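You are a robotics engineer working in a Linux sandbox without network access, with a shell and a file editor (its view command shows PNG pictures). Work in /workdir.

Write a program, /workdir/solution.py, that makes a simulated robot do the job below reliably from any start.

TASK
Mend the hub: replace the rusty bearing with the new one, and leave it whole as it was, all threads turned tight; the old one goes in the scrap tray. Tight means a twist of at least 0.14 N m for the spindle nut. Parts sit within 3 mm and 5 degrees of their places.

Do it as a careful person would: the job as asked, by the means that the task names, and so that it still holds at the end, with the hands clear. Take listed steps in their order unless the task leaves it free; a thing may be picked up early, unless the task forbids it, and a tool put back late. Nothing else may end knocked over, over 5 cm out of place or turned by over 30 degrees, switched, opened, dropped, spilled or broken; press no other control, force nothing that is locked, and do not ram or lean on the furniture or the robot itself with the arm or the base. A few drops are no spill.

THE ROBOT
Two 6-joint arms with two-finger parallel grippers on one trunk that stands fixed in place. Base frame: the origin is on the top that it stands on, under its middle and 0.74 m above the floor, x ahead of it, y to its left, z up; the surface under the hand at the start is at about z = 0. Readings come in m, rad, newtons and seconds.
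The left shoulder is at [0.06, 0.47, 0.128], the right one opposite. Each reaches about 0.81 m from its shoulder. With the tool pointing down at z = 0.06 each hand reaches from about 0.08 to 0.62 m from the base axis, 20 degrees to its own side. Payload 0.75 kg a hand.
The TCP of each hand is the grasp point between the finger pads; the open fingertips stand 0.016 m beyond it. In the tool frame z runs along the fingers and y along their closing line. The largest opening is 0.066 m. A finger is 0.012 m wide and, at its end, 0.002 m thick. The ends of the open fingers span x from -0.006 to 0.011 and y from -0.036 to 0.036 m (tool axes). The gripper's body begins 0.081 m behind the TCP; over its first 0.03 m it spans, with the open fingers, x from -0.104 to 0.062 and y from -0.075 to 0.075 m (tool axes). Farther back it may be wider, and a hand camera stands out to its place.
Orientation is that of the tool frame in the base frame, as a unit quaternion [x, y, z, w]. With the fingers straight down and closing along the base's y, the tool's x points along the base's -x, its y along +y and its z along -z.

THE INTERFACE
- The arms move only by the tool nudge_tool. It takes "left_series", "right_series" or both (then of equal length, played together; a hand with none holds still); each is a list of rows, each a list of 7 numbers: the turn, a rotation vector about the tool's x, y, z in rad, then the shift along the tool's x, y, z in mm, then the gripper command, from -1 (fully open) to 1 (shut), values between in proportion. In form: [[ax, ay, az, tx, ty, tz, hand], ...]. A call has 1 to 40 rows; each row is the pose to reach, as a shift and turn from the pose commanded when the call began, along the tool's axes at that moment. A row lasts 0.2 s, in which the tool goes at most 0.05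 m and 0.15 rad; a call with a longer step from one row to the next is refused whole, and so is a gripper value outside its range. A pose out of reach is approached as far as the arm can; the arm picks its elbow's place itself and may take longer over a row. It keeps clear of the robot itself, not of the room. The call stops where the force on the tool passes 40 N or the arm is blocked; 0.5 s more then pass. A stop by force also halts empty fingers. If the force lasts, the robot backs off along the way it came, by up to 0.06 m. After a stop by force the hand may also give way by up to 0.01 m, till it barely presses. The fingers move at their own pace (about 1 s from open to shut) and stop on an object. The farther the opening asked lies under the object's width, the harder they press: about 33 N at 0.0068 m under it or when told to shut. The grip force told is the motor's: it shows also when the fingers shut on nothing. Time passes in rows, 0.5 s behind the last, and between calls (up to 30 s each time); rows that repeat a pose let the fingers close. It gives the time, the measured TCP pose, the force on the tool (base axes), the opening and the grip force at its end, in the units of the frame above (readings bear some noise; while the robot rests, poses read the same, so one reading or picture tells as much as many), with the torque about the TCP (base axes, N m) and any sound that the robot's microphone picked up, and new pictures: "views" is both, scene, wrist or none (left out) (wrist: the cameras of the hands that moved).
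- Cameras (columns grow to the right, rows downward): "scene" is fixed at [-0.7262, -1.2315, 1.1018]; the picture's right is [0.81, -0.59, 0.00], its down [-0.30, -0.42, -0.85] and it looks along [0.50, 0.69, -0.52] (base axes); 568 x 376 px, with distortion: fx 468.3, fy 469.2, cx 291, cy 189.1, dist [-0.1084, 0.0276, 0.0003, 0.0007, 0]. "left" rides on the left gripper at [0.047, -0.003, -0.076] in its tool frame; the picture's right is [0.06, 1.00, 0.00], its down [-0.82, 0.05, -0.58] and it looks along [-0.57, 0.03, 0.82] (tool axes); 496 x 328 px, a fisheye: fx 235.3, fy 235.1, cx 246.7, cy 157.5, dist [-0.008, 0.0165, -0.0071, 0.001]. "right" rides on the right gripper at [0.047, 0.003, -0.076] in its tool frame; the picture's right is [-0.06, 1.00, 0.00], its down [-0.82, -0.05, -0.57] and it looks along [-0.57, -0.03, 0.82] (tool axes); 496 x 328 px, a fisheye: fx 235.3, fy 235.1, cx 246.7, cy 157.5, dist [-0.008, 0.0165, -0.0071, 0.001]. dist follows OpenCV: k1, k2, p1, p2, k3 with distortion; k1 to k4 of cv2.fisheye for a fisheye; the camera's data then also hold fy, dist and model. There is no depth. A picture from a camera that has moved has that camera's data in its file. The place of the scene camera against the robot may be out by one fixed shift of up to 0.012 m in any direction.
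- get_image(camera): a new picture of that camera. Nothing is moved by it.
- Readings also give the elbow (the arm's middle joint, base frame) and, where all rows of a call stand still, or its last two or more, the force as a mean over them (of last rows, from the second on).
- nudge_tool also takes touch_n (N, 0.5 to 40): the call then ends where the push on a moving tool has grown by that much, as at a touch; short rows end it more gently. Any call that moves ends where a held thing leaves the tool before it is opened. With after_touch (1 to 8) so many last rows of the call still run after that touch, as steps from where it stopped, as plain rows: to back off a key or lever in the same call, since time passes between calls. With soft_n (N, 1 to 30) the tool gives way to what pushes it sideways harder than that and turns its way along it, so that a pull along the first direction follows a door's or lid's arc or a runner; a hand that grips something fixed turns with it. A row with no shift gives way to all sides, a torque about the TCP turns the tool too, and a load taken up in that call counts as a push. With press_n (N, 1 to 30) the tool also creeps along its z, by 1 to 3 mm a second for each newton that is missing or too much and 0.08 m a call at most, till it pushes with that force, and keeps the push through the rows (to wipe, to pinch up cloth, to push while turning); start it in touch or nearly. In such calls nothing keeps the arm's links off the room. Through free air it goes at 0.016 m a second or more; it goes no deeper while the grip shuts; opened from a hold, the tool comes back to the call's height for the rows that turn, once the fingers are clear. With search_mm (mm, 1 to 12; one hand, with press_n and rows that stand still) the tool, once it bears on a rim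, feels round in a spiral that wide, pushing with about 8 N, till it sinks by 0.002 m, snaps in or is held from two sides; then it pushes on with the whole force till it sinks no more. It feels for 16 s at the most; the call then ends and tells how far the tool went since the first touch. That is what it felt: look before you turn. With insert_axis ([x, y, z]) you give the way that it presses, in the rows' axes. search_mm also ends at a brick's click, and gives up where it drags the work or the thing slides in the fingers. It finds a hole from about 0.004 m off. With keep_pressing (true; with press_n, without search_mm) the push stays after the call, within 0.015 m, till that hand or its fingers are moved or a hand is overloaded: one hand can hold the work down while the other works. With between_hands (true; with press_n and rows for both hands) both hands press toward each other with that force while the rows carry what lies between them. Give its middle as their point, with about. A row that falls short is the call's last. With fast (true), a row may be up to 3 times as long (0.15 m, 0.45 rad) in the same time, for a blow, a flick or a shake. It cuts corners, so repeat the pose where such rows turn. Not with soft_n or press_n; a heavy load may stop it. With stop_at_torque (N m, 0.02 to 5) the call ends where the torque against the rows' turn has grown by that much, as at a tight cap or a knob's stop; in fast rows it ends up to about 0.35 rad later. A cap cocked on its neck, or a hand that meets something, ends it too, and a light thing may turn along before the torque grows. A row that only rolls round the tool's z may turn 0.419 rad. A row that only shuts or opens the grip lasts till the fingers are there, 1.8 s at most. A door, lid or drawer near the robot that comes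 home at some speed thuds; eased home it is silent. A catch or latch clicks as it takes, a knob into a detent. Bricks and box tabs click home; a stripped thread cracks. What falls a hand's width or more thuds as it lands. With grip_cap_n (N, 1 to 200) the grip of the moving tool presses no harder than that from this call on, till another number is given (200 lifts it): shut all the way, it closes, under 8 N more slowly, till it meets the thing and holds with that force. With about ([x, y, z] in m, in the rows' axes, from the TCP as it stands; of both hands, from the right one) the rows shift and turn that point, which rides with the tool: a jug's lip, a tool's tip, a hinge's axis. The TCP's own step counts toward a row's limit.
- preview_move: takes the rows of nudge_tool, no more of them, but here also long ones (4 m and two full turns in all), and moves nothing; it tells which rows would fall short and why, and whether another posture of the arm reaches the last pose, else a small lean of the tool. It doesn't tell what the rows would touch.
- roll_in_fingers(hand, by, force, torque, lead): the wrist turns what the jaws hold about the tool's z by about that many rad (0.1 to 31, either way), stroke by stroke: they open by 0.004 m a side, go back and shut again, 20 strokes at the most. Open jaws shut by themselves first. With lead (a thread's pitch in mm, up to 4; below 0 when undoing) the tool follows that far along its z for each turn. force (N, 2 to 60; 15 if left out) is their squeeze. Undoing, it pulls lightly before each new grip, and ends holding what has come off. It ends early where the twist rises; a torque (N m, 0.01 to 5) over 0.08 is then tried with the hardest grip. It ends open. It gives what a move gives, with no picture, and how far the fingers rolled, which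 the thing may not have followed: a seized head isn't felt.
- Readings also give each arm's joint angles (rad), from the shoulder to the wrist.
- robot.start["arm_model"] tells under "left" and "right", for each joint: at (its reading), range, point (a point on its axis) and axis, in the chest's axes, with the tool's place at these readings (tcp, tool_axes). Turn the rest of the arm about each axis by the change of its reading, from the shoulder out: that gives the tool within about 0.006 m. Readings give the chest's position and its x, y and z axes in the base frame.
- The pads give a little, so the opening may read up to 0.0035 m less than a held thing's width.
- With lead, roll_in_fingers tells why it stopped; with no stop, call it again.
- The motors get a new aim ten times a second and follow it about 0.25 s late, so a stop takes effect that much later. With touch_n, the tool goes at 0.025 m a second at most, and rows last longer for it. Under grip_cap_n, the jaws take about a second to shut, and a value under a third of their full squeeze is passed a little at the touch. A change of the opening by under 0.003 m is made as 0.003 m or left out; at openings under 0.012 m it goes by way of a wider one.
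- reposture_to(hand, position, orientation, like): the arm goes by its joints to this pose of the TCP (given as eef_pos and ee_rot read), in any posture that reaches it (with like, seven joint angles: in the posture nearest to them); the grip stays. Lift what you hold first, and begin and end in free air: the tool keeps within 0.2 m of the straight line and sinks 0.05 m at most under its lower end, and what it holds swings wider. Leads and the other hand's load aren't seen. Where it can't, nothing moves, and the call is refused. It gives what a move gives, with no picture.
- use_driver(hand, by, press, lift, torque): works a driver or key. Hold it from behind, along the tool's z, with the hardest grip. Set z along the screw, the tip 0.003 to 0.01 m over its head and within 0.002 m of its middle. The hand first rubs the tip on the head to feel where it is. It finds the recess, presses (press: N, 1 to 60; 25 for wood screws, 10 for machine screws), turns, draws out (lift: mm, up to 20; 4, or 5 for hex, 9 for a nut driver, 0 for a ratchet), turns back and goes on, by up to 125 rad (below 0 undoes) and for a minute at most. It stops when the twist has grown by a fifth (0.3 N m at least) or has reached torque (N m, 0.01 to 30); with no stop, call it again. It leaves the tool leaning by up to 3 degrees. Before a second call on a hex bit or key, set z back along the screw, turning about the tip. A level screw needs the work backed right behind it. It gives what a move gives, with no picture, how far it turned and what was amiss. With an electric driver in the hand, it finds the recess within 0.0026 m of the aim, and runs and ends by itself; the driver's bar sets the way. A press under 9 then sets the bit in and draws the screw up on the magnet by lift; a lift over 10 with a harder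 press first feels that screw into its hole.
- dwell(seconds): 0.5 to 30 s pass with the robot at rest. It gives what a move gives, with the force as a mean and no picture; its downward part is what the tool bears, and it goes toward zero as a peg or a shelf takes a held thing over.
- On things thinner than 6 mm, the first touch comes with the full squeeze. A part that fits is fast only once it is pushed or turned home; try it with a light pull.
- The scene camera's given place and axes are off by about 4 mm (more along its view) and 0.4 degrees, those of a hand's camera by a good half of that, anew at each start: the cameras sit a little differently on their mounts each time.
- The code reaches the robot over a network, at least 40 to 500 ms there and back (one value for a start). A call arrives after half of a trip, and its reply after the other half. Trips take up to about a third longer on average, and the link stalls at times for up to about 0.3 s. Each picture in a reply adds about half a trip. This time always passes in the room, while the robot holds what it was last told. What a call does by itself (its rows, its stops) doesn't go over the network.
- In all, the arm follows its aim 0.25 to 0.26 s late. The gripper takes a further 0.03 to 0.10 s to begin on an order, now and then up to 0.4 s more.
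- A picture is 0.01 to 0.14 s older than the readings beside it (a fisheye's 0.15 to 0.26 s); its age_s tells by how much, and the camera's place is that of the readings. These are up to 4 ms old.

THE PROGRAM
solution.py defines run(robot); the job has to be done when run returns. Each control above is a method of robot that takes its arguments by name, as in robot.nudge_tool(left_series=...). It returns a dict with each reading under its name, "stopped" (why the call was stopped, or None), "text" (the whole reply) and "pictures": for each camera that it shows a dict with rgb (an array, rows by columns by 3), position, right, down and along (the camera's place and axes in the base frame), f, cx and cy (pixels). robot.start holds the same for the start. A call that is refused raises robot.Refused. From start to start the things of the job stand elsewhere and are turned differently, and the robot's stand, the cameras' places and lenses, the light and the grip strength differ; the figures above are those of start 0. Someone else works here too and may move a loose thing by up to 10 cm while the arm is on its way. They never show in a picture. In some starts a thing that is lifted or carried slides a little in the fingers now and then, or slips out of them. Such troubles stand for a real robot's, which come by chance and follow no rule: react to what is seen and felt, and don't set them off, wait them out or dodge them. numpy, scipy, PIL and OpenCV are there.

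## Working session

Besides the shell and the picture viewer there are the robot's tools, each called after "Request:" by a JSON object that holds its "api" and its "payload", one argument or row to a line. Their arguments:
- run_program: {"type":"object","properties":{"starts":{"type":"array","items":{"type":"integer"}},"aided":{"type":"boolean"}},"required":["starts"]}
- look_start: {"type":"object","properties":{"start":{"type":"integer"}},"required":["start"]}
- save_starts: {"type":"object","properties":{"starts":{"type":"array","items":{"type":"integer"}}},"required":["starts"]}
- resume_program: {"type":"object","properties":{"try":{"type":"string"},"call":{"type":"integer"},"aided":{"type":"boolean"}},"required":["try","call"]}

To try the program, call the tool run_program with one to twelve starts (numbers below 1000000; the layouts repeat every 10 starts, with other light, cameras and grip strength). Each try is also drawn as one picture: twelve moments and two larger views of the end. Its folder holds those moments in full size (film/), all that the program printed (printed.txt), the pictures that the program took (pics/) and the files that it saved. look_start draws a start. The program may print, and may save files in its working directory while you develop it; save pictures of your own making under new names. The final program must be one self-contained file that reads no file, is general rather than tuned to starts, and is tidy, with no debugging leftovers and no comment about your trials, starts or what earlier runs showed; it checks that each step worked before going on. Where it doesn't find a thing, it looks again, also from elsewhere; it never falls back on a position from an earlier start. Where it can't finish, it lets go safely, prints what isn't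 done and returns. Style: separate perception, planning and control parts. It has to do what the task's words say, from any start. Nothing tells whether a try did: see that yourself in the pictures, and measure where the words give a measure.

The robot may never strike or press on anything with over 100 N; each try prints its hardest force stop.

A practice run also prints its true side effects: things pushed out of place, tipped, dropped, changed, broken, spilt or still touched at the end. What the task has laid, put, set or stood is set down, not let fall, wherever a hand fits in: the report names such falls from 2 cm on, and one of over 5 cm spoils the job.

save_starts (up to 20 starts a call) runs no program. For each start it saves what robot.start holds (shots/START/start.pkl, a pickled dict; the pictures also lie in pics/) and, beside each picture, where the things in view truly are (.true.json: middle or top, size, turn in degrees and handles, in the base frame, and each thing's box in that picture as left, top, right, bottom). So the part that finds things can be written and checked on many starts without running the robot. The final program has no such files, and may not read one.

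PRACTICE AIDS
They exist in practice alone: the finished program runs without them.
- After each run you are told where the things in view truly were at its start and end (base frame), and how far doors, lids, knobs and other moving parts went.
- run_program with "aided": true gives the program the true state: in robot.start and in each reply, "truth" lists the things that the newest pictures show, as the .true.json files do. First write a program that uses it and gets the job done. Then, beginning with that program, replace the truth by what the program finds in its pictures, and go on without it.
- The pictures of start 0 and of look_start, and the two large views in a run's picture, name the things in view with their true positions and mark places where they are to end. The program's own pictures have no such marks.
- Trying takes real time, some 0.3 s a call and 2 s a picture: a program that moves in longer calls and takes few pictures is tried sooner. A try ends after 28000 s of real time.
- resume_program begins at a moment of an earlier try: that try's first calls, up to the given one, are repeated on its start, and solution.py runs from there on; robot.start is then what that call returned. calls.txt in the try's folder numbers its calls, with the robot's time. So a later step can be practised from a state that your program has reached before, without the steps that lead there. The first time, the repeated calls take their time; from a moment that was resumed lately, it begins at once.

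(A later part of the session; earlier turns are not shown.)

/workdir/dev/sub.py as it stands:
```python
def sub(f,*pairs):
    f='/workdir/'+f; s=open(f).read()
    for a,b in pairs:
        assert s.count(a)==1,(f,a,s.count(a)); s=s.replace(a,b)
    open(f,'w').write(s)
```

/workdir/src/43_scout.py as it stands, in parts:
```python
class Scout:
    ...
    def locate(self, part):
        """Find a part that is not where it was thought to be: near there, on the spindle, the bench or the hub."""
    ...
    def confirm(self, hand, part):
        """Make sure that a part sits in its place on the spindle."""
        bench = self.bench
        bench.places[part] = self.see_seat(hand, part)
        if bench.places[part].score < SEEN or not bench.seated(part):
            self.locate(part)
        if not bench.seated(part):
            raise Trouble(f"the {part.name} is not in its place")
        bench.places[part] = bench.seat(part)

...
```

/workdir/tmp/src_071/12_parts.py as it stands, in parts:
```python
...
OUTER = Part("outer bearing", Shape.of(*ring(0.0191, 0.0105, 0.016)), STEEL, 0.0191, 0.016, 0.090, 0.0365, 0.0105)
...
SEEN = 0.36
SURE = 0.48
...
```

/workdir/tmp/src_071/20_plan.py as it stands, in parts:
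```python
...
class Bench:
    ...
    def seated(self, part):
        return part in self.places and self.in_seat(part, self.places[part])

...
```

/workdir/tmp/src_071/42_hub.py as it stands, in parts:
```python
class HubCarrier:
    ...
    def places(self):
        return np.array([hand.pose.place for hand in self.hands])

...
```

```bash
cd /workdir && cat src/42_hub.py; awk '/=== step 15/,/=== step 16/' runs/071_start7/trace.txt | cut -c1-200 | sed -n 1,95p
```

```text
class HubCarrier:
    """Both hands on opposite studs of the hub, which is too heavy for one."""

    def __init__(self, hands, bench):
        self.hands, self.bench = hands, bench
        self.seen = self.homes = self.grips = None
        self.closed = []

    def places(self):
        return np.array([hand.pose.place for hand in self.hands])

    def foot(self):
        return (self.places() - self.grips).mean(axis=0)

    def holding(self):
        return [hand for hand in self.closed if abs(hand.opening - HUB.width) < 0.004]

    def check_hold(self):
        if self.holding() != self.hands:
            raise Trouble("a stud of the hub is not in the fingers")

    def sight(self, hand, guess, angle, close):
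        """Bring a hand high or close over its stud, and look at the hub."""
        above, opening, radius, spin = (0.03, STUD_OPENING, 0.005, 0.12) if close else (0.075, FULL_OPENING, 0.02, 0.8)
        hand.set_jaws(opening)
        hand.settle(stud_grasp(hand, guess, angle).shifted(above * UP), 0.002)
        hub = fit_hub(hand.look(), guess, radius, 0.003 + 0.4 * radius, spin=spin)
        if hub.score < SEEN:
            raise Trouble("the hub is not where it was")
        return hand.levelled(hub) if hub.tilt < 0.04 else hub

    def approach(self):
        """Bring the hands over opposite studs; gives the poses in which to grip them."""
        left, right = self.hands
        stand_by(left, right)
        hub = self.sight(left, self.bench.places[HUB], self.bench.hub_plan.angle, False)
        angle = stud_near(hub, self.bench.hub_plan.angle)
        rough = {left: hub, right: self.sight(right, steadied(hub), angle, False)}
        self.seen = {hand: self.sight(hand, rough[hand], angle, True) for hand in self.hands}
        return [stud_grasp(hand, self.seen[hand], angle) for hand in self.hands]

    def grip(self):
        """Take the studs at their roots. Where the hands were over the spindle is kept for putting the hub back."""
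        goals = self.approach()
        for hand, goal in zip(self.hands, goals):
            hand.settle(goal.shifted(0.004 * UP), 0.001, 0.01)
            hand.jaws(HUB.width + 0.006)
            hand.lower(goal.place[2] - 0.012, 0.003)
            hand.ease()
        self.closed = self.hands
        for hand in self.hands:
            hand.jaws(0.0)
            hand.anchor()
        middles = np.array([at_height((goals[0].place + goals[1].place) / 2, goal.place[2]) for goal in goals])
        if self.bench.threaded(HUB):
            self.homes = middles - at_height(self.bench.axis, self.bench.places[HUB].place[2])
        self.grips = self.homes + self.places() - middles
        self.check_hold()

    def gauge(self):
        """Look how far the studs have slid in the fingers, and allow for it; True if the hub still hangs well."""
        foot, scores, deep = self.foot(), [], True
        for hand, grip in zip(self.hands, self.grips):
            hub = fit_hub(hand.look(), replace(self.seen[hand], place=foot), 0.008, 0.012, 0.15, spin=0.15)
            pad = hub.local(Pose(hand.pose.apply(PAD))).place[2]
            scores.append(hub.score)
            if hub.score > SEEN and pad > HUB.grip + 0.002:
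                grip[2] = pad - (hand.pose.axes @ PAD)[2]
                deep &= pad < STUD_TOP - 0.007
        return deep and max(scores) > 0.7 * SEEN

    def move(self, *stages, step=0.008):
        """Lead both hands through their places, without pulling the hub between them."""
        for _ in range(3):
            gaps = np.array(stages) - self.places()
            line = unit(at_height(self.places()[0] - self.places()[1], 0.0))
            gaps -= ((gaps[:, 0] - gaps[:, 1]) @ line)[:, None, None] * np.outer([0.5, -0.5], line)
            goals = [{hand: hand.aim.shifted(gap) for hand, gap in zip(self.hands, pair)} for pair in gaps]
            arrived = lead_through(goals, step)
            self.check_hold()
            if arrived:
                return
            passed = np.linalg.norm(np.array(stages) - self.places(), axis=(1, 2)).argmin()
            stages, step = stages[passed:], step / 2
        raise Trouble("the hands were stopped with the hub")

    def carry(self, *feet, step=0.008):
        self.move(*(self.grips + foot for foot in feet), step=step)

    def way_to(self, spot):
        """The hub's foot from high over the spindle to low over a spot on the bench."""
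        axis, away = self.bench.axis, at_height(spot, 0.0) - self.bench.axis
        return [axis + HUB_HIGH * UP, axis + min(0.09, norm(away)) * unit(away) + HUB_HIGH * UP,
                axis + away + HUB_LOW * UP]

    def lift(self, *rises):
        """Raise the hub where it stands, and make sure of the hold before it goes any farther."""
        start = self.places()
        for rise in rises:
            self.move(start + rise * UP)
        if not self.gauge():
            raise Trouble("the hub has slid in the fingers")

    def put_down(self, depth):
        """Lower the hub till it is borne."""
        borne = lower_together(self.hands, depth, 0.004)
        lead_together({hand: hand.aim.shifted(-0.004 * UP) for hand in self.hands}, 0.004)
        self.check_hold()
        return borne

    def release(self, hands):
        self.closed = []
        ease_together(hands)
        for hand in hands:
            hand.jaws(STUD_OPENING)
        for hand in hands:
            hand.move(hand.pose.shifted(0.06 * UP), 0.01)

    def set_down(self, way):
        """Carry the hub along a way that ends over its waiting place, and stand it there."""
        bench, spot = self.bench, self.bench.hub_plan.spot
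        self.carry(*way, spot + 0.03 * UP, step=0.012)
        self.carry(spot + 0.02 * UP)
        if not self.put_down(0.06) or self.foot()[2] > 0.012:
            bench.bad_spots.append(spot)
            bench.hub_plan = bench.hub_parking(self.hands, angles=[bench.hub_plan.angle])
            raise Trouble("the hub does not come to stand")
        bench.set_hub(at_height(self.foot(), 0.0))
        self.release(self.hands)

    def to_bench(self):
        """Lift the hub off the spindle and stand it on its waiting place."""
        self.grip()
        self.lift(0.01, 0.025, 0.055)
        self.set_down(self.way_to(self.bench.hub_plan.spot))

    def thread_outer(self):
        """Circle the hub on its way down, so that the outer bearing in it finds the spindle's tip."""
        axis, top = self.bench.axis, SPINDLE_TOP - (OUTER.seat - HUB.seat) + 0.002
        circles = [axis + 0.003 * heading(k * np.pi / 3) + (top - 0.0007 * k) * UP for k in range(17)]
        self.carry(*circles, at_height(axis, circles[-1][2]), step=0.0016)
        self.carry(at_height(axis, circles[-1][2] - 0.004))

    def to_spindle(self):
        """Carry the hub from the bench over the spindle, and let it down to its seat."""
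        bench = self.bench
        self.grip()
        self.lift(0.012, 0.025)
        self.carry(*self.way_to(bench.places[HUB].place)[::-1], step=0.012)
        for height in (SPINDLE_TOP + 0.008, 0.1):
            self.carry(bench.axis + height * UP)
        self.gauge()
        for height in (0.095, 0.085, 0.079):
            self.carry(bench.axis + height * UP)
        self.thread_outer()
        for k in range(5):
            self.put_down(self.foot()[2] - HUB.seat + 0.03)
            if self.foot()[2] < HUB.seat + 0.005:
                bench.set_hub(bench.seat(HUB).place)
                self.release(self.hands)
                return
            for _ in range(2):
                self.carry(at_height(bench.axis + 0.003 * heading(k * np.pi / 2), self.foot()[2] + 0.006))
        raise Trouble("the hub does not go down")

    def let_down(self):
        """Lower the hub with whichever hands still have it, and let go. High in the air, both first take it aside."""
        bench, holding = self.bench, self.holding()
        if not holding:
            return
        foot = np.mean([hand.pose.place - self.grips[self.hands.index(hand)] for hand in holding], axis=0)
        on_spindle = apart(foot, bench.axis) < 0.012 and foot[2] < SPINDLE_TOP
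        if len(holding) == 1:
            holding[0].partner.clear()
        elif not on_spindle and (foot[2] > 0.04 or apart(foot, bench.places[HUB].place) > 0.02):
            rest = self.way_to(bench.hub_plan.spot)[1 + (apart(foot, bench.axis) > 0.07):]
            self.set_down([at_height(foot, max(foot[2], rest[0][2])), *rest])
            return
        bench.set_hub(bench.seat(HUB).place if on_spindle else at_height(foot, 0.0))
        for hand in holding:
            hand.anchor()
        for _ in range(2):
            if self.holding():
                lower_together(holding, holding[0].pose.place[2] - 0.03, 0.004)
        self.release(holding)
=== step 15 after call 450 put back the hub
 450  > refit_hub
 450   > to_spindle
 450    > grip
 455     . settle n3  l [179.2 -67.1 125.1] off[ 0.7  0.3 -0.9] F[ 2. -3.  5.] Tz-0.10 w0.0660
 456     ~ fit_hub pic 456 P([ 142.1 -108.9    0.4] tilt 0.4 yaw 43 s0.60) our-stud hub d[-0.9  0.1  0.4] t0 y-92.0
 459     . settle n3  r [ 105.8 -151.6  126. ] off[-0.7 -1.5  0.1] F[2. 2. 6.] Tz0.08 w0.0660
 460     ~ fit_hub pic 460 P([ 140.3 -107.     0.8] tilt 0.8 yaw 44 s0.55) our-stud hub d[-2.7  2.   0.8] t0 y-92.0
 461     . settle n1  l [181.6 -69.   82.7] off[1.  0.5 1.2] F[ 0. -3.  6.] Tz-0.08 w0.0246
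 462     ~ fit_hub pic 462 P([ 142.2 -108.8    0.6] tilt 0.7 yaw 42 s0.48) our-stud hub d[-0.8  0.2  0.6] t0 y-92.0
 463     . settle n1  r [ 107.7 -147.3   83.3] off[1.2 0.4 0.9] F[ 2. -0.  7.] Tz0.14 w0.0244
 464     ~ fit_hub pic 464 P([ 139.5 -106.6    1.1] tilt 0.9 yaw 46 s0.43) our-stud hub d[-3.5  2.4  1.1] t0 y-92.0
 466     . settle n2  l [180.8 -70.9  55.9] off[-0.7 -0.3  0.2] F[ 1. -3.  5.] Tz-0.13 w0.0246
 467     . jaws n1  l [180.8 -70.1  54.2] off[-0.7  0.5 -1.5] F[ 1. -4.  4.] Tz-0.16 w0.0175
 468       .. l [180.4 -70.2  52.3] off[-1.1  0.4 -0.4] F[ 1. -2.  6.] Tz-0.10 w0.0175
 469       .. l [180.9 -70.9  49.2] off[-0.6 -0.3 -0.5] F[ 1. -0.  8.] Tz-0.16 w0.0175
 470       .. l [181.  -72.   49.1] off[-0.5 -1.4  2.4] F[ 2. -1. 11.] Tz-0.19 w0.0175
 471       .. l [181.1 -72.4  49.1] off[-0.4 -1.8  5.4] F[ 0.  1. 12.] Tz-0.18 w0.0177
 471     . lower n4 True l [181.1 -72.4  49.1] off[-0.4 -1.8  5.4] F[ 0.  1. 12.] Tz-0.18 w0.0177
 475     . settle n3  r [ 106.  -148.3   56.1] off[-0.3  0.5 -0.6] F[2. 2. 6.] Tz0.08 w0.0244
 476     . jaws n1  r [ 106.  -148.9   55.3] off[-0.3 -0.1 -1.4] F[2. 2. 5.] Tz0.16 w0.0173
 477       .. r [ 105.6 -148.6   53.9] off[-0.7  0.2  0.2] F[-0.  2.  7.] Tz0.12 w0.0173
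 478       .. r [ 106.5 -148.1   51.1] off[0.2 0.7 0.4] F[3. 2. 5.] Tz0.13 w0.0173
 479       .. r [ 106.4 -147.2   50.4] off[0.1 1.6 2.7] F[-0. -4. 11.] Tz0.01 w0.0173
 480       .. r [ 106.3 -145.6   50.3] off[-0.   3.2  5.6] F[-0. -3. 18.] Tz0.21 w0.0175
 480     . lower n4 True r [ 106.3 -145.6   50.3] off[-0.   3.2  5.6] F[-0. -3. 18.] Tz0.21 w0.0175
 482     . jaws n1  l [180.3 -72.7  49.1] off[-0.8 -0.3  0. ] F[-0.  2.  0.] Tz0.07 w0.0110
 483     . jaws n1  r [ 104.2 -145.2   50.3] off[-2.1  0.4  0. ] F[-2. -1.  3.] Tz0.05 w0.0113
 485    > gauge
 486     W four-stud hub [0.142, -0.11, 0.057] tilt 4 yaw -89.0 was [0.143, -0.109, 0.036] -92.0
 486     W small outer bearing [0.141, -0.109, 0.079] tilt 4 yaw -89.0 was [0.142, -0.11, 0.058] -92.0
 486     ~ fit_hub pic 486 P([ 141.3 -112.8   21.7] tilt 3.4 yaw 46 s0.41) our-stud hub d[-0.7 -2.8  0.7] t4 y-89.0
 487     ~ fit_hub pic 487 P([ 139.  -110.6   21.7] tilt 4.6 yaw 47 s0.44) our-stud hub d[-3.  -0.6 -0.3] t4 y-90.0
 487    < gauge True
 487    . lift n4  l [177.7 -71.8  68. ] off[ -6.3   2.2 -16.1] F[ -1.  -7. -13.] Tz-0.06 w0.0110 r [ 105.8 -148.7   73.7] off[  3.4  -7.1 -11.4] F[  3.   0. -18.] Tz-0.13 w0.0113
 488    . carry n1  l [179.6  85.3 192.8] off[ -3.9  -0.1 -12.4] F[  2. -15.  -8.] Tz0.11 w0.0110 r [101.5  19.  191.2] off[ 3.9 -3.  -9.8] F[  1. -13. -10.] Tz-0.05 w0.0110
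 489    . carry n1  l [177.7  87.3 184.1] off[-2.4  0.4 -9.3] F[  4. -14.  -4.] Tz-0.12 w0.0110 r [101.5  18.2 182.2] off[ 3.5 -0.7 -9.3] F[ 3. 16. -3.] Tz0.15 w0.0110
 490    . carry n1  l [175.   85.7 155.4] off[-3.7 -0.7 -3. ] F[-2. -5. -1.] Tz-0.04 w0.0101 r [101.7  16.2 151.6] off[ 3.3 -0.2 -7.3] F[ 2.  7. -0.] Tz0.24 w0.0110
 490    > gauge
 491     W four-stud hub [0.137, 0.053, 0.137] tilt 2 yaw -93.0 was [0.142, -0.11, 0.057] -89.0
 491     W small outer bearing [0.137, 0.055, 0.159] tilt 2 yaw -98.0 was [0.141, -0.109, 0.079] -89.0
 491     ~ fit_hub pic 491 P([137.1  52.3 101.4] tilt 0.8 yaw 41 s0.46) our-stud hub d[ 0.1 -0.7  0.4] t2 y-93.0
 492     ~ fit_hub pic 492 P([138.4  54.3 101.6] tilt 2.2 yaw 43 s0.39) our-stud hub d[1.4 1.3 1.6] t2 y-93.0
 492    < gauge True
 493    . carry n1  l [174.   86.7 148.9] off[-5.4 -0.1 -3.1] F[-3. -6. -1.] Tz0.00 w0.0101 r [101.6  15.8 144.8] off[ 2.4 -0.9 -7.2] F[3. 7. 0.] Tz0.25 w0.0110
 494    . carry n1  l [175.1  86.7 138.7] off[-6.1  0.4 -3.5] F[-3. -5. -0.] Tz-0.20 w0.0094 r [103.7  15.5 134.5] off[ 3.7 -1.7 -7.3] F[ 2.  6. -1.] Tz0.20 w0.0110
 495    . carry n1  l [175.9  86.9 132.3] off[-5.8  1.3 -4.2] F[-3. -3. -0.] Tz-0.24 w0.0094 r [104.3  16.3 127.9] off[ 5.5 -2.  -8. ] F[4. 3. 0.] Tz0.12 w0.0110
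 495    > thread_outer
 497     . carry n2  l [176.3  84.5 118.6] off[-5.  -0.2 -4.5] F[  2. -15.  -7.] Tz0.02 w0.0092 r [103.6  15.7 113.2] off[ 6.4 -2.9 -9.3] F[  2. -10.  -7.] Tz0.10 w0.0110
 498     . carry n1  l [176.7  84.5 118.3] off[-3.6 -1.5 -1. ] F[  4. -16.  -3.] Tz-0.26 w0.0092 r [103.5  16.2 113.1] off[ 7.  -3.5 -6.6] F[  1. -16.  -2.] Tz0.11 w0.0110
 498    > put_down 0.05385
 499       .. l [177.8  84.3 114.3] off[-2.5 -1.7 -1. ] F[-4. -7. -4.] Tz0.09 w0.0092 r [103.   17.5 110.1] off[ 6.5 -2.2 -5.6] F[5. 0. 3.] Tz0.15 w0.0110
 500       .. l [177.5  84.  111.7] off[-2.8 -2.   0.4] F[ 0. -9.  2.] Tz-0.28 w0.0092 r [103.2  17.4 107.2] off[ 6.7 -2.3 -4.5] F[ 4. -4.  8.] Tz0.10 w0.0110
 501       .. l [178.4  83.5 111. ] off[-1.9 -2.5  3.7] F[  0. -10.   5.] Tz-0.32 w0.0092 r [102.8  17.9 106.9] off[ 6.3 -1.8 -0.8] F[ 3. -4. 10.] Tz0.09 w0.0110
 502       .. l [179.4  81.9 107.7] off[-0.9 -4.1  4.4] F[ 0. -8.  6.] Tz-0.16 w0.0092 r [102.   19.  104.9] off[ 5.5 -0.7  1.2] F[ 2. -1.  9.] Tz0.08 w0.0110
 502    < put_down True
 503    . carry n1  l [175.8  85.5 108.2] off[-3.3 -4.5 -1.9] F[  4. -24.  -9.] Tz0.22 w0.0092 r [104.   16.1 104.2] off[ 3.5 -1.2 -4.7] F[ 4. 14. -4.] Tz0.09 w0.0110
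 504    . carry n1  l [173.1  88.4 109.2] off[-8.5 -1.9 -7.1] F[ -6. -14. -19.] Tz0.19 w0.0092 r [106.8  13.7 105.2] off[ 4.4 -4.4 -9.5] F[  2.  -6. -12.] Tz0.12 w0.0113
 504    > put_down 0.04535
 505       .. l [173.9  88.3 108.5] off[-7.7 -2.  -3.8] F[ -5. -10.  -4.] Tz-0.15 w0.0092 r [106.4  14.5 105.7] off[ 4.  -3.6 -5. ] F[ 2. -3.  6.] Tz0.11 w0.0113
 506       .. l [174.6  87.5 108. ] off[-7.  -2.8 -0.3] F[ -4. -11.   2.] Tz-0.27 w0.0092 r [105.7  15.4 104.7] off[ 3.3 -2.7 -2. ] F[ 1. -2.  9.] Tz0.10 w0.0113
 507       .. l [175.2  86.9 105. ] off[-6.4 -3.4  0.7] F[ -5. -11.   1.] Tz-0.21 w0.0092 r [105.5  15.3 101.9] off[ 3.1 -2.8 -0.8] F[ 0. -4.  9.] Tz0.15 w0.0113
 507    < put_down True
 508    . carry n1  l [174.5  87.1 105.4] off[-7.2 -5.  -5.6] F[ -3. -17. -18.] Tz0.20 w0.0094 r [105.7  15.  101.1] off[ 6.  -7.6 -7. ] F[ -0. -18.  -1.] Tz0.05 w0.0110
 509    . carry n1  l [173.5  87.7 109.5] off[-9.  -5.9 -7.5] F[ -4. -24. -20.] Tz0.18 w0.0094 r [106.1  18.7 102. ] off[  9.2  -8.9 -12. ] F[  4. -21.  -6.] Tz-0.05 w0.0092
 509    > put_down 0.0439
 510       .. l [172.9  88.4 107.4] off[-9.6 -5.2 -5.6] F[ -4. -23.  -4.] Tz-0.16 w0.0094 r [106.   22.8 103.8] off[ 9.1 -4.8 -6.2] F[ 4. -4.  4.] Tz0.07 w0.0078
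 511       .. l [173.2  88.4 106.2] off[-9.3 -5.2 -2.8] F[ -5. -14.  -3.] Tz-0.14 w0.0094 r [105.5  23.7 103.2] off[ 8.6 -3.9 -2.8] F[ 4. -3. 10.] Tz0.08 w0.0076
 512       .. l [173.6  88.  106.1] off[-8.9 -5.6  1.1] F[ -6. -14.   2.] Tz-0.29 w0.0094 r [104.7  24.2 102.5] off[ 7.8 -3.4  0.5] F[  3. -10.   7.] Tz-0.03 w0.0076
 513       .. l [174.2  87.5 104.9] off[-8.3 -6.1  3.9] F[ -4. -16.   6.] Tz-0.31 w0.0094 r [104.3  25.3 103. ] off[ 7.4 -2.3  5. ] F[ 3. -6. 14.] Tz0.10 w0.0076
 513    < put_down True
 514    . carry n1  l [172.3  88.2 105.4] off[-5.9 -1.6 -2.9] F[ -3. -13. -11.] Tz0.21 w0.0094 r [105.1  23.4 101.9] off[10.2  2.3 -0.9] F[ 9. 25. -2.] Tz0.21 w0.0076
 515    . carry n1  l [168.4  85.8 109.4] off[-7.4  0.8 -5.4] F[ -6.  -5. -16.] Tz0.25 w0.0092 r [105.4  17.8  99.8] off[13.3  0.9 -8.5] F[12. 28. -8.] Tz0.07 w0.0076
 515    > put_down 0.04275
 516       .. l [169.4  85.  110.1] off[-6.4 -0.  -0.7] F[-7.  0.  2.] Tz-0.18 w0.0092 r [105.3  18.   98.5] off[13.2  1.1 -5.8] F[ 9. 16.  2.] Tz0.10 w0.0076
 517       .. l [169.8  84.5 109.9] off[-6.  -0.5  3.1] F[-6. -0.  8.] Tz-0.21 w0.0092 r [104.7  18.4  97.7] off[12.6  1.5 -2.6] F[ 8. 14.  5.] Tz0.05 w0.0076
 518       .. l [171.2  83.6 106.2] off[-4.6 -1.4  3.4] F[-3. -9.  1.] Tz-0.11 w0.0092 r [103.8  19.2  97.2] off[11.7  2.3  0.9] F[ 9. 14. -1.] Tz0.10 w0.0076
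 518    < put_down True
 519    . carry n1  l [170.9  83.8 102.2] off[-6.5  1.9 -4.3] F[-10.  11.  -6.] Tz0.24 w0.0092 r [107.4  15.8  95.8] off[13.8  2.  -8.8] F[ 10.  33. -14.] Tz0.11 w0.0078
 520    . carry n1  l [170.9  83.8 102.9] off[-8.7  5.5 -8.6] F[-14.  17.  -9.] Tz0.16 w0.0092 r [107.8  15.3  97.7] off[ 16.5   0.9 -13.9] F[ 12.  24. -22.] Tz0.04 w0.0078
 520    > put_down 0.03845
 521       .. l [172.6  82.1 102.9] off[-7.   3.8 -4.6] F[-6.  9.  5.] Tz-0.22 w0.0092 r [106.3  16.5  98.1] off[15.   2.1 -9.5] F[ 9. 21. -5.] Tz0.10 w0.0078
 522       .. l [173.5  80.9 102.1] off[-6.1  2.6 -1.4] F[-4.  8.  8.] Tz-0.26 w0.0092 r [104.9  17.5  97.2] off[13.6  3.1 -6.4] F[ 9. 19. -3.] Tz0.13 w0.0078
 523       .. l [174.3  79.2 101.7] off[-5.3  0.9  2.2] F[-4.  6. 10.] Tz-0.14 w0.0087 r [104.1  18.7  96.6] off[12.8  4.3 -3. ] F[ 8. 23.  2.] Tz0.02 w0.0080
 524       .. l [174.3  78.  101.1] off[-5.3 -0.3  5.6] F[-4.  4. 13.] Tz-0.12 w0.0083 r [103.5  18.9  96.1] off[12.2  4.5  0.5] F[ 8. 20.  3.] Tz0.06 w0.0080
 524    < put_down True
 525    . carry n1  l [171.2  81.4  98.9] off[-9.4 -2.3 -2.3] F[ -1. -20.  -4.] Tz-0.06 w0.0083 r [108.4  15.5  96.6] off[11.7  0.9 -5.3] F[  8.  20. -15.] Tz0.16 w0.0080
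 526    . carry n1  l [171.7  83.  101.3] off[-13.   -1.8  -6.9] F[ -8. -11. -16.] Tz0.19 w0.0083 r [109.7  16.4 100.2] off[12.6 -2.8 -6.6] F[ 4. -5. -9.] Tz-0.02 w0.0080
 526 Mishap: the hub does not go down.
 526  > recover hub
 527     .. l [173.1  82.6 100. ] off[ 1.4 -0.4  2.7] F[-9. -7. -0.] Tz-0.23 w0.0080 r [109.6  17.8  98. ] off[-0.1  1.4  1.8] F[ 6.  6. -0.] Tz0.09 w0.0080
 528     .. l [174.   82.4  98.7] off[ 2.3 -0.6  5.4] F[-7. -8.  1.] Tz-0.20 w0.0080 r [109.3  18.3  96. ] off[-0.4  1.9  3.8] F[6. 8. 3.] Tz0.08 w0.0078
 529     .. l [174.6  81.7  98.4] off[ 2.9 -1.3  9.1] F[-10.  -4.   3.] Tz-0.12 w0.0080 r [108.3  19.2  95.9] off[-1.4  2.8  7.7] F[6. 6. 7.] Tz0.11 w0.0078
 530     .. l [175.4  80.3  96.3] off[ 3.7 -2.7 11. ] F[-7. -5. 11.] Tz-0.19 w0.0080 r [106.6  20.5  93.9] off[-3.1  4.1  9.7] F[5. 9. 8.] Tz-0.01 w0.0078
 531     .. l [176.2  79.5  96.5] off[ 4.5 -3.5 15.2] F[-7. -4. 16.] Tz-0.15 w0.0078 r [105.5  21.5  93.9] off[-4.2  5.1 13.7] F[ 3.  5. 11.] Tz0.01 w0.0078
```

```bash
cd /workdir && python3 - <<'EOF'
import sys; sys.path.insert(0,'dev')
from sub import sub
sub('src/43_scout.py',('''        if bench.places[part].score < SEEN or not bench.seated(part):
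            self.locate(part)
''','''        if bench.places[part].score < (SURE if part is OUTER else SEEN) or not bench.seated(part):
            self.locate(part)
'''))
EOF
awk '/=== step 15/,0' runs/071_start8/trace.txt | grep -v "^ *[0-9]* *\.\. " | cut -c1-190 | sed -n 22,140p; cat runs/071_start8/printed.txt | tail -12
```

```text
 498     W four-stud hub [0.13, -0.132, 0.057] tilt 4 yaw -94.0 was [0.132, -0.132, 0.036] -95.0
 498     W small outer bearing [0.131, -0.131, 0.079] tilt 4 yaw -94.0 was [0.133, -0.132, 0.058] -95.0
 498     ~ fit_hub pic 498 P([ 121.4 -139.1   21.4] tilt 3.9 yaw 38 s0.42) our-stud hub d[-8.6 -7.1  0.4] t4 y-94.0
 499     ~ fit_hub pic 499 P([ 121.8 -140.4   22.6] tilt 4.7 yaw 41 s0.45) our-stud hub d[-8.2 -9.4  0.6] t4 y-95.0
 499    < gauge True
 499    . lift n4  l [ 162.9 -102.6   69.5] off[ -8.2   2.2 -17.9] F[ -5.   0. -14.] Tz-0.05 w0.0113 r [  84.6 -174.9   74.2] off[ -0.1  -5.9 -10.2] F[  2.   3. -20.] Tz-0.15 w0.0110
 500    !! stopped in row 15 (left hand): the held thing left the tool; the commanded pose is now the measured one
 500 Mishap: a stud of the hub is not in the fingers.
 500  > recover hub
 502   > locate hub
 502    > examine hub (P([ 122.4 -137.5    0. ] tilt 0.0 yaw 0 s0.00)) 0.0378 0.012
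 507     . settle n1  r [ 141.2 -152.1  114. ] off[ 2.1 -0.3  1. ] F[-1.  2.  6.] Tz-0.05 w0.0661
 508     W four-stud hub [0.036, -0.081, 0.05] tilt 124 yaw 20.0 was [0.13, -0.132, 0.057] -94.0
 508     W small outer bearing [0.022, -0.056, 0.018] tilt 78 yaw -11.0 was [0.131, -0.131, 0.079] -94.0
 512     . settle n1  r [ 106.  -123.4  114.4] off[ 0.3 -0.2  1.4] F[1. 2. 6.] Tz0.07 w0.0661
 513     W small outer bearing [0.022, -0.055, 0.016] tilt 72 yaw -30.0 was [0.022, -0.056, 0.018] -11.0
 513     ~ fit_twice pic 513 P([ 112.5 -102.    -4.5] tilt 0.0 yaw 31 s0.13) 
 513    < examine P([ 112.5 -102.    -4.5] tilt 0.0 yaw 31 s0.13)
 513    > survey
 523    < survey (   )
 523    ~ find_upright pic 523 P([0. 0. 0.] tilt 0.0 yaw 0 s0.00) 
 523    > find_changes (   ) hub arr
 523    < find_changes ([30.0, -80.0, 0.0])
 523    > examine hub (P([ 30. -80.   0.] tilt 0.0 yaw 0 s0.00)) 0.0378 0.012
 527     . settle n1  r [  22.3 -101.   113.3] off[0.2 1.1 2.7] F[1. 2. 6.] Tz0.22 w0.0661
 532     . settle n1  r [ 51.3 -67.2 112.3] off[0.6 1.5 1.7] F[2. 1. 6.] Tz0.19 w0.0661
 533     ~ fit_twice pic 533 P([ 22.1 -75.4   3. ] tilt 0.1 yaw 36 s0.07) our-stud hub d[-13.9   5.6 -11. ] t124 y20.0 | uter bearing d[  1.1 -20.4  -5. ] t72 y-34.0
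 533    < examine P([ 22.1 -75.4   3. ] tilt 0.1 yaw 36 s0.07)
 533    > examine hub (P([133.  44.  40.] tilt 0.0 yaw 0 s0.00) P([133.  44.  50.] tilt 0.0  0.01 0.005
 539     . settle n1  l [130.1  21.  234. ] off[-0.8 -1.1  1. ] F[  3. -19.   8.] Tz-0.03 w0.0661
 544     . settle n1  l [135.5  65.7 233. ] off[ 0.5 -0.2 -0. ] F[  3. -17.   6.] Tz0.07 w0.0661
 545     ~ fit_twice pic 545 P([134.4  48.8  60.6] tilt 0.5 yaw 33 s0.14) new bearing d[-5.6 -2.2 15.6] t0 y-90.0 | aring spacer d[-5.6 -1.2 -0.4] t0 y-76.0
 545    < examine P([134.4  48.8  60.6] tilt 0.5 yaw 33 s0.14)
 545    > see_seat left hub
 549     . settle n1  l [133.5  41.6 159.2] off[ 0.1  0.  -0.8] F[-2. 14. -4.] Tz-0.04 w0.0661
 550     ~ fit pic 550 P([131.3  45.7  37.8] tilt 0.2 yaw -2 s0.10) new bearing d[-8.7 -5.3 -7.2] t0 y-90.0
 550    < see_seat P([131.3  45.7  37.8] tilt 0.2 yaw -2 s0.10)
 550 Mishap: the hub is not to be seen.
 550  > recover hub
 553   > locate hub
 553    > examine hub (P([ 122.4 -137.5    0. ] tilt 0.0 yaw 0 s0.00)) 0.0378 0.012
 559     . settle n1  r [ 139.  -149.5  115.2] off[-0.1  2.3  2.2] F[-0.  1.  5.] Tz-0.02 w0.0661
 564     . settle n1  r [ 104.8 -123.   114. ] off[-0.9  0.2  1. ] F[1. 2. 6.] Tz0.01 w0.0661
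 565     ~ fit_twice pic 565 P([ 112.7 -101.    -5.9] tilt 0.6 yaw -28 s0.09) 
 565    < examine P([ 112.7 -101.    -5.9] tilt 0.6 yaw -28 s0.09)
 565    > survey
 575    < survey (   )
 575    ~ find_upright pic 575 P([0. 0. 0.] tilt 0.0 yaw 0 s0.00) 
 575    > find_changes (   ) hub arr
 575    < find_changes ([30.0, -80.0, 0.0])
 575    > examine hub (P([ 30. -80.   0.] tilt 0.0 yaw 0 s0.00)) 0.0378 0.012
 579     . settle n1  r [  22.3 -101.3  113.5] off[0.2 0.8 2.9] F[1. 2. 6.] Tz0.16 w0.0661
 584     . settle n1  r [ 51.3 -67.  113. ] off[0.6 1.7 2.4] F[0. 2. 5.] Tz0.22 w0.0661
 585     ~ fit_twice pic 585 P([ 21.2 -74.8   3.7] tilt 0.9 yaw 38 s0.14) our-stud hub d[-14.8   6.2 -10.3] t124 y20.0 | uter bearing d[  0.2 -19.8  -4.3] t72 y-34.0
 585    < examine P([ 21.2 -74.8   3.7] tilt 0.9 yaw 38 s0.14)
 585    > examine hub (P([133.  44.  40.] tilt 0.0 yaw 0 s0.00) P([133.  44.  50.] tilt 0.0  0.01 0.005
 591     . settle n1  l [130.1  21.2 232.2] off[-0.8 -0.9 -0.8] F[-2. 16. -8.] Tz0.04 w0.0661
 596     . settle n1  l [135.4  66.5 232.3] off[ 0.4  0.6 -0.7] F[-3. 14. -8.] Tz0.02 w0.0661
 597     ~ fit_twice pic 597 P([134.9  40.6  39.3] tilt 1.0 yaw 23 s0.15) new bearing d[ -5.1 -10.4  -5.7] t0 y-90.0
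 597    < examine P([134.9  40.6  39.3] tilt 1.0 yaw 23 s0.15)
 597    > see_seat left hub
 601     . settle n1  l [132.6  42.4 157.9] off[-0.8  0.8 -2.1] F[-3. 14. -5.] Tz0.03 w0.0661
 602     ~ fit pic 602 P([129.6  45.8  39.3] tilt 0.7 yaw 45 s0.10) new bearing d[-10.4  -5.2  -5.7] t0 y-90.0
 602    < see_seat P([129.6  45.8  39.3] tilt 0.7 yaw 45 s0.10)
 602 Mishap: the hub is not to be seen.
 602  > recover hub
 605   > locate hub
 605    > examine hub (P([ 122.4 -137.5    0. ] tilt 0.0 yaw 0 s0.00)) 0.0378 0.012
 611     . settle n1  r [ 139.4 -150.7  115.3] off[0.3 1.1 2.3] F[0. 2. 6.] Tz-0.04 w0.0661
 616     . settle n1  r [ 106.3 -122.5  114.4] off[0.6 0.7 1.4] F[-0.  1.  6.] Tz0.01 w0.0661
 617     ~ fit_twice pic 617 P([ 112.3 -100.4   -5.4] tilt 0.4 yaw 38 s0.14) 
 617    < examine P([ 112.3 -100.4   -5.4] tilt 0.4 yaw 38 s0.14)
 617    > survey
 627    < survey (   )
 627    ~ find_upright pic 627 P([0. 0. 0.] tilt 0.0 yaw 0 s0.00) 
 627    > find_changes (   ) hub arr
 627    < find_changes ([30.0, -80.0, 0.0])
 627    > examine hub (P([ 30. -80.   0.] tilt 0.0 yaw 0 s0.00)) 0.0378 0.012
 631     . settle n1  r [  22.9 -100.8  112.2] off[0.8 1.3 1.6] F[2. 1. 6.] Tz0.19 w0.0661
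 636     . settle n1  r [ 51.4 -66.9 112.7] off[0.7 1.8 2.1] F[1. 1. 6.] Tz0.16 w0.0661
 637     ~ fit_twice pic 637 P([ 21.8 -76.2   2.6] tilt 0.6 yaw 33 s0.07) our-stud hub d[-15.2   5.8 -11.4] t124 y20.0 | uter bearing d[  0.8 -21.2  -5.4] t72 y-34.0
 637    < examine P([ 21.8 -76.2   2.6] tilt 0.6 yaw 33 s0.07)
 637    > examine hub (P([133.  44.  40.] tilt 0.0 yaw 0 s0.00) P([133.  44.  50.] tilt 0.0  0.01 0.005
 643     . settle n1  l [130.8  21.3 232.5] off[-0.1 -0.8 -0.5] F[-2. 15. -6.] Tz-0.06 w0.0661
 648     . settle n1  l [134.7  65.7 232.8] off[-0.3 -0.2 -0.2] F[  2. -14.   6.] Tz0.03 w0.0661
 649     ~ fit_twice pic 649 P([127.9  34.4 121.4] tilt 0.9 yaw -27 s0.14) 
 649    < examine P([127.9  34.4 121.4] tilt 0.9 yaw -27 s0.14)
 649    > see_seat left hub
 653     . settle n1  l [132.3  41.8 159.6] off[-1.1  0.2 -0.4] F[-0.  1.  2.] Tz0.00 w0.0661
 654     ~ fit pic 654 P([128.7  45.7  37.8] tilt 0.6 yaw 46 s0.11) new bearing d[-11.3  -5.3  -7.2] t0 y-90.0
 654    < see_seat P([128.7  45.7  37.8] tilt 0.6 yaw 46 s0.11)
 654 Mishap: the hub is not to be seen.
 654  > recover hub
 657   > locate hub
 657    > examine hub (P([ 122.4 -137.5    0. ] tilt 0.0 yaw 0 s0.00)) 0.0378 0.012
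 663     . settle n1  r [ 139.5 -151.2  113.8] off[0.4 0.6 0.8] F[1. 0. 6.] Tz-0.02 w0.0661
 668     . settle n1  r [ 106.3 -123.4  112.5] off[ 0.6 -0.2 -0.5] F[-0.  3.  5.] Tz-0.02 w0.0661
 669     ~ fit_twice pic 669 P([ 112.  -101.7   -3.9] tilt 0.1 yaw 37 s0.14) 
 669    < examine P([ 112.  -101.7   -3.9] tilt 0.1 yaw 37 s0.14)
 669    > survey
 679    < survey (   )
 679    ~ find_upright pic 679 P([0. 0. 0.] tilt 0.0 yaw 0 s0.00) 
 679    > find_changes (   ) hub arr
 679    < find_changes ([25.0, -85.0, 0.0])
 679    > examine hub (P([ 25. -85.   0.] tilt 0.0 yaw 0 s0.00)) 0.0378 0.012
 683     . settle n1  r [  18.2 -105.8  113.1] off[0.8 1.4 2.5] F[2. 2. 6.] Tz0.18 w0.0661
 688     . settle n1  r [ 45.8 -72.4 111. ] off[0.2 1.  0.4] F[2. 2. 6.] Tz0.15 w0.0661
 689     W four-stud hub [0.037, -0.083, 0.05] tilt 125 yaw 19.0 was [0.036, -0.081, 0.05] 20.0
 689     ~ fit_twice pic 689 P([ 23.8 -76.4   3. ] tilt 1.2 yaw -39 s0.12) our-stud hub d[-13.2   6.6 -11. ] t125 y19.0
 689    < examine P([ 23.8 -76.4   3. ] tilt 1.2 yaw -39 s0.12)
 689    > examine hub (P([133.  44.  40.] tilt 0.0 yaw 0 s0.00) P([133.  44.  50.] tilt 0.0  0.01 0.005
 695     . settle n1  l [130.9  20.9 235.3] off[ 0.  -1.2  2.3] F[-2.  2. -7.] Tz0.05 w0.0661
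 700     . settle n1  l [135.9  66.  233.2] off[0.9 0.1 0.2] F[  2. -12.   3.] Tz-0.01 w0.0661
 701     ~ fit_twice pic 701 P([124.8  52.6 100.2] tilt 1.3 yaw 15 s0.13) 
 701    < examine P([124.8  52.6 100.2] tilt 1.3 yaw 15 s0.13)
 701    > see_seat left hub
 705     . settle n1  l [133.1  42.7 159.6] off[-0.3  1.1 -0.4] F[  3. -16.   3.] Tz0.02 w0.0661
 706     ~ fit pic 706 P([129.3  46.   39. ] tilt 0.8 yaw 44 s0.10) new bearing d[-10.7  -5.   -6. ] t0 y-90.0
 706    < see_seat P([129.3  46.   39. ] tilt 0.8 yaw 44 s0.10)
500 Mishap: a stud of the hub is not in the fingers.
550 Mishap: the hub is not to be seen.
602 Mishap: the hub is not to be seen.
654 Mishap: the hub is not to be seen.
706 Mishap: the hub is not to be seen.
758 Mishap: the hub is not to be seen.
810 Mishap: the hub is not to be seen.
862 Mishap: the hub is not to be seen.
=== TROUBLE 15 862 no more tries
```

```bash
cd /workdir && grep -h "held thing left" runs/0[5-7]*/trace.txt | wc -l; for r in runs/058_* runs/060_* runs/063_* runs/071_*; do [ -f $r/trace.txt ] && awk -v r=$r '/=== step/{s=$3" "$7" "$8" "$9" "$10} /held thing left/{print r, s, $1, $6, $7, $8}' $r/trace.txt; done; cat tmp/e75.py
```

```text
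40
runs/058_start27 14 fit the spacer  396 7 (left hand):
runs/058_start27 14 fit the spacer  396 was stopped on
runs/058_start27 17 fit the washer  554 5 (left hand):
runs/058_start27 17 fit the washer  554 was stopped on
runs/058_start30 12 scrap the rusty bearing 313 6 (left hand):
runs/058_start30 16 fit the outer bearing 574 5 (left hand):
runs/058_start30 16 fit the outer bearing 574 was stopped on
runs/063_start46 15 put back the hub 514 7 (right hand):
runs/063_start47 17 fit the washer  535 6 (left hand):
runs/063_start47 17 fit the washer  535 was stopped: stopped
runs/063_start48 15 put back the hub 484 1 (right hand):
runs/071_start6 15 put back the hub 516 11 (right hand):
runs/071_start8 15 put back the hub 500 15 (left hand):
runs/071_start9 5 take off the nut 145 3 (left hand):
def exp(job):
    c=job.carrier; b=job.bench
    c.grip(); r=D.spy.dwell(seconds=0.5); both('grip force',r['left_grasp_force'],r['right_grasp_force'])
    c.lift(0.012,0.025)
    def report(tag):
        out=[]
        for h in job.hands:
            hub=fit_hub(h.look(),replace(c.seen[h],place=c.foot()),0.008,0.012,0.15,spin=0.15)
            st=hub.local(Pose(h.pose.apply(PAD))).place
            out.append('%s r %.1f z %.1f tilt %.1f F%s'%(h.side[0],1000*norm(st[:2]),1000*st[2],np.degrees(hub.tilt),h.force.round(0)))
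        both(tag,mm(c.foot()),*out)
    report('start')
    l,r=job.hands; line=unit(at_height(l.pose.place-r.pose.place,0))
    for sign in (1,-1):
        for k in range(4):
            lead_together({l:l.aim.shifted(sign*0.003*line),r:r.aim.shifted(-sign*0.003*line)},0.003); report('apart %d'%(sign*6*(k+1)))
            if len(c.holding())<2: return
        lead_together({l:l.aim.shifted(-sign*0.012*line),r:r.aim.shifted(sign*0.012*line)},0.003)
```

```bash
cd /workdir && for r in 063_start46 063_start48 071_start6; do echo $r; grep -B12 -A3 "held thing left" runs/$r/trace.txt | cut -c1-210 | tail -16; done
```

```text
063_start46
 505       .. r [ 248.4 -176.7   46.8] off[0.3 0.  0.4] F[2. 0. 6.] Tz0.12 w0.0174
 506       .. r [ 248.5 -175.4   45.4] off[0.4 1.3 2. ] F[-1. -3. 13.] Tz0.21 w0.0177
 506     . lower n3 True r [ 248.5 -175.4   45.4] off[0.4 1.3 2. ] F[-1. -3. 13.] Tz0.21 w0.0177
 508     . jaws n1  l [ 173.4 -102.8   51.3] off[-1.5 -1.1  1.7] F[ 2. -4.  2.] Tz-0.13 w0.0109
 509     . jaws n1  r [ 247.1 -174.8   45.6] off[-1.4  0.6  0.2] F[-2. -0. -0.] Tz-0.15 w0.0112
 511    > gauge
 512     W four-stud hub [0.212, -0.135, 0.057] tilt 4 yaw -85.0 was [0.212, -0.136, 0.036] -83.0
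 512     W small outer bearing [0.213, -0.134, 0.079] tilt 4 yaw -85.0 was [0.213, -0.136, 0.058] -83.0
 512     ~ fit_hub pic 512 P([ 213.5 -136.8   21.1] tilt 3.1 yaw -37 s0.47) our-stud hub d[ 1.5 -1.8  0.1] t4 y-85.0
 513     ~ fit_hub pic 513 P([ 204.1 -146.1   17.5] tilt 5.2 yaw -36 s0.50) our-stud hub d[ -8.9 -11.1  -4.5] t4 y-85.0
 513    < gauge True
 513    . lift n4  l [174.3 -99.5  69.7] off[  3.4   5.5 -18.6] F[  1.   2. -14.] Tz0.18 w0.0109 r [ 246.7 -176.9   68.1] off[ -3.8  -5.1 -12.5] F[ -1.   0. -19.] Tz-0.03 w0.0112
 514    !! stopped in row 7 (right hand): the held thing left the tool; the commanded pose is now the measured one
 514 Mishap: a stud of the hub is not in the fingers.
 514  > recover hub
 517     .. l [ 166.4 -102.3  108.6] off[-1.  -4.4  5. ] F[-2.  0. 10.] Tz-0.04 w0.0084
063_start48
 475       .. r [ 105.5 -126.6   51.3] off[-0.4  0.3 -0.3] F[1. 1. 7.] Tz0.07 w0.0168
 476       .. r [ 105.4 -126.1   50.8] off[-0.5  0.8  2.2] F[ 2. -1. 13.] Tz0.19 w0.0168
 476     . lower n3 True r [ 105.4 -126.1   50.8] off[-0.5  0.8  2.2] F[ 2. -1. 13.] Tz0.19 w0.0168
 478     . jaws n1  l [184.6 -52.6  48.8] off[-0.5  0.1  0.1] F[-0.  1.  0.] Tz-0.03 w0.0112
 479     . jaws n1  r [ 104.5 -125.6   50.7] off[-0.9  0.5 -0.1] F[-0. -1. -0.] Tz-0.03 w0.0112
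 481    > gauge
 482     W four-stud hub [0.148, -0.084, 0.058] tilt 1 yaw -91.0 was [0.15, -0.083, 0.036] -93.0
 482     W small outer bearing [0.149, -0.084, 0.08] tilt 1 yaw -91.0 was [0.151, -0.084, 0.058] -93.0
 482     ~ fit_hub pic 482 P([141.1 -89.2  21.8] tilt 1.1 yaw 41 s0.41) our-stud hub d[-6.9 -5.2 -0.2] t1 y-91.0
 483     ~ fit_hub pic 483 P([139.7 -90.7  22.5] tilt 2.4 yaw 46 s0.47) our-stud hub d[-9.3 -6.7  0.5] t2 y-92.0
 483    < gauge True
 483    . lift n4  l [181.  -51.4  69.6] off[ -7.9   2.2 -15.2] F[ -3.  -1. -13.] Tz-0.05 w0.0112 r [ 104.9 -128.7   73.1] off[  0.4  -6.2 -13. ] F[  3.   4. -19.] Tz-0.11 w0.0112
 484    !! stopped in row 1 (right hand): the held thing left the tool; the commanded pose is now the measured one
 484 Mishap: a stud of the hub is not in the fingers.
 484  > recover hub
 487     .. l [187.6 -49.1  67.3] off[ 3.6  2.  -0.7] F[2. 3. 7.] Tz-0.14 w0.0112
071_start6
 507       .. r [ 111.6 -139.1   51.4] off[-0.9  0.   0.5] F[1. 0. 9.] Tz0.11 w0.0175
 508       .. r [ 111.4 -137.9   51.4] off[-1.1  1.2  3.5] F[-1. -2. 14.] Tz0.20 w0.0175
 508     . lower n3 True r [ 111.4 -137.9   51.4] off[-1.1  1.2  3.5] F[-1. -2. 14.] Tz0.20 w0.0175
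 510     . jaws n1  l [192.9 -61.5  50.3] off[ 0.1 -0.3  0.9] F[-2.  2.  0.] Tz0.08 w0.0112
 511     . jaws n1  r [ 110.8 -138.6   51.3] off[-0.6 -0.7 -0.1] F[-0.  3.  0.] Tz0.10 w0.0112
 513    > gauge
 514     W four-stud hub [0.151, -0.097, 0.057] tilt 3 yaw -92.0 was [0.153, -0.098, 0.036] -93.0
 514     W small outer bearing [0.151, -0.095, 0.079] tilt 3 yaw -86.0 was [0.153, -0.097, 0.058] -86.0
 514     ~ fit_hub pic 514 P([ 151.6 -102.9   22.3] tilt 2.6 yaw -46 s0.43) our-stud hub d[ 0.6 -5.9  1.3] t3 y-92.0
 515     ~ fit_hub pic 515 P([ 144.9 -100.4   22.4] tilt 3.9 yaw -45 s0.43) our-stud hub d[-6.1 -3.4  0.4] t3 y-93.0
 515    < gauge True
 515    . lift n4  l [188.9 -60.   69.7] off[ -9.1   2.1 -16.7] F[ -4.  -4. -13.] Tz-0.03 w0.0112 r [ 111.  -139.1   74.8] off[  1.   -5.5 -10.2] F[  3.   2. -17.] Tz-0.12 w0.0112
 516    !! stopped in row 11 (right hand): the held thing left the tool; the commanded pose is now the measured one
 516 Mishap: a stud of the hub is not in the fingers.
 516  > recover hub
 518   > locate hub
```

```bash
cd /workdir && for r in runs/0*; do [ -f $r/trace.txt ] && awk -v r=$r '/=== step/{s=$3" "$7" "$8" "$9" "$10" "$11} /!!.*held thing left/{print r, s, "call",$1, "row",$6, $7}' $r/trace.txt; done | awk '{print}' | cut -c6-; echo; for r in runs/060_*; do echo $r $(grep -c . $r/printed.txt) $(grep Mishap $r/printed.txt | sort | uniq -c | tr '\n' ' '); done | cut -c1-250; echo; grep -l "=== step 9 " runs/0*/trace.txt | wc -l; grep -l "=== step 15 " runs/0*/trace.txt | wc -l
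```

```text
039_start10 4 time 417.2    call 222 row 6 (left
039_start14 11 time 969.2    call 517 row 6 (left
039_start19 4 time 341.7    call 220 row 6 (right
052_start10 12 scrap the rusty bearing  call 306 row 3 (left
053_start10 5 take off the nut  call 149 row 5 (left
053_start15 9 lift off the hub  call 243 row 7 (right
053_start19 9 lift off the hub  call 220 row 6 (right
053_start19 9 lift off the hub  call 266 row 6 (left
053_start21 9 lift off the hub  call 223 row 6 (left
054_start0 9 lift off the hub  call 227 row 1 (left
054_start4 9 lift off the hub  call 253 row 6 (right
054_start5 9 lift off the hub  call 252 row 1 (left
054_start6 9 lift off the hub  call 258 row 1 (right
054_start7 9 lift off the hub  call 233 row 5 (right
054_start8 6 take off the washer  call 199 row 3 (left
054_start8 6 take off the washer  call 237 row 7 (left
057_start7 9 lift off the hub  call 239 row 6 (right
058_start27 14 fit the spacer   call 396 row 7 (left
058_start27 17 fit the washer   call 554 row 5 (left
058_start30 12 scrap the rusty bearing  call 313 row 6 (left
058_start30 16 fit the outer bearing  call 574 row 5 (left
061_start35 2 make room for the hub call 43 row 7 (right
061_start35 12 scrap the rusty bearing  call 376 row 12 (left
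061_start39 15 put back the hub  call 2140 row 23 (left
063_start46 15 put back the hub  call 514 row 7 (right
063_start47 17 fit the washer   call 535 row 6 (left
063_start48 15 put back the hub  call 484 row 1 (right
067_start2 12 scrap the rusty bearing  call 378 row 4 (right
067_start2 12 scrap the rusty bearing  call 406 row 6 (right
067_start2 12 scrap the rusty bearing  call 432 row 4 (right
067_start2 12 scrap the rusty bearing  call 462 row 4 (right
071_start6 15 put back the hub  call 516 row 11 (right
071_start8 15 put back the hub  call 500 row 15 (left
071_start9 5 take off the nut  call 145 row 3 (left
072_start6  call 522 row 4 (right

runs/060_start33 1 1 Mishap: the washer is not where it was.
runs/060_start34 0
runs/060_start35 10 4 Mishap: the fingers do not find the outer bearing. 2 Mishap: the left arm was stopped on its way: row 1 steps farther than a row can; nothing moved. 1 Mishap: the outer bearing is not in its place. 1 Mishap: the outer bearing is
runs/060_start36 0
runs/060_start37 0
runs/060_start38 1 1 Mishap: a stud of the hub is not in the fingers.
runs/060_start39 5 3 Mishap: a stud of the hub is not in the fingers. 1 Mishap: the new bearing is not where it was. 1 Mishap: the washer is not where it was.
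runs/060_start40 0
runs/060_start41 0
runs/060_start42 0

59
40
```

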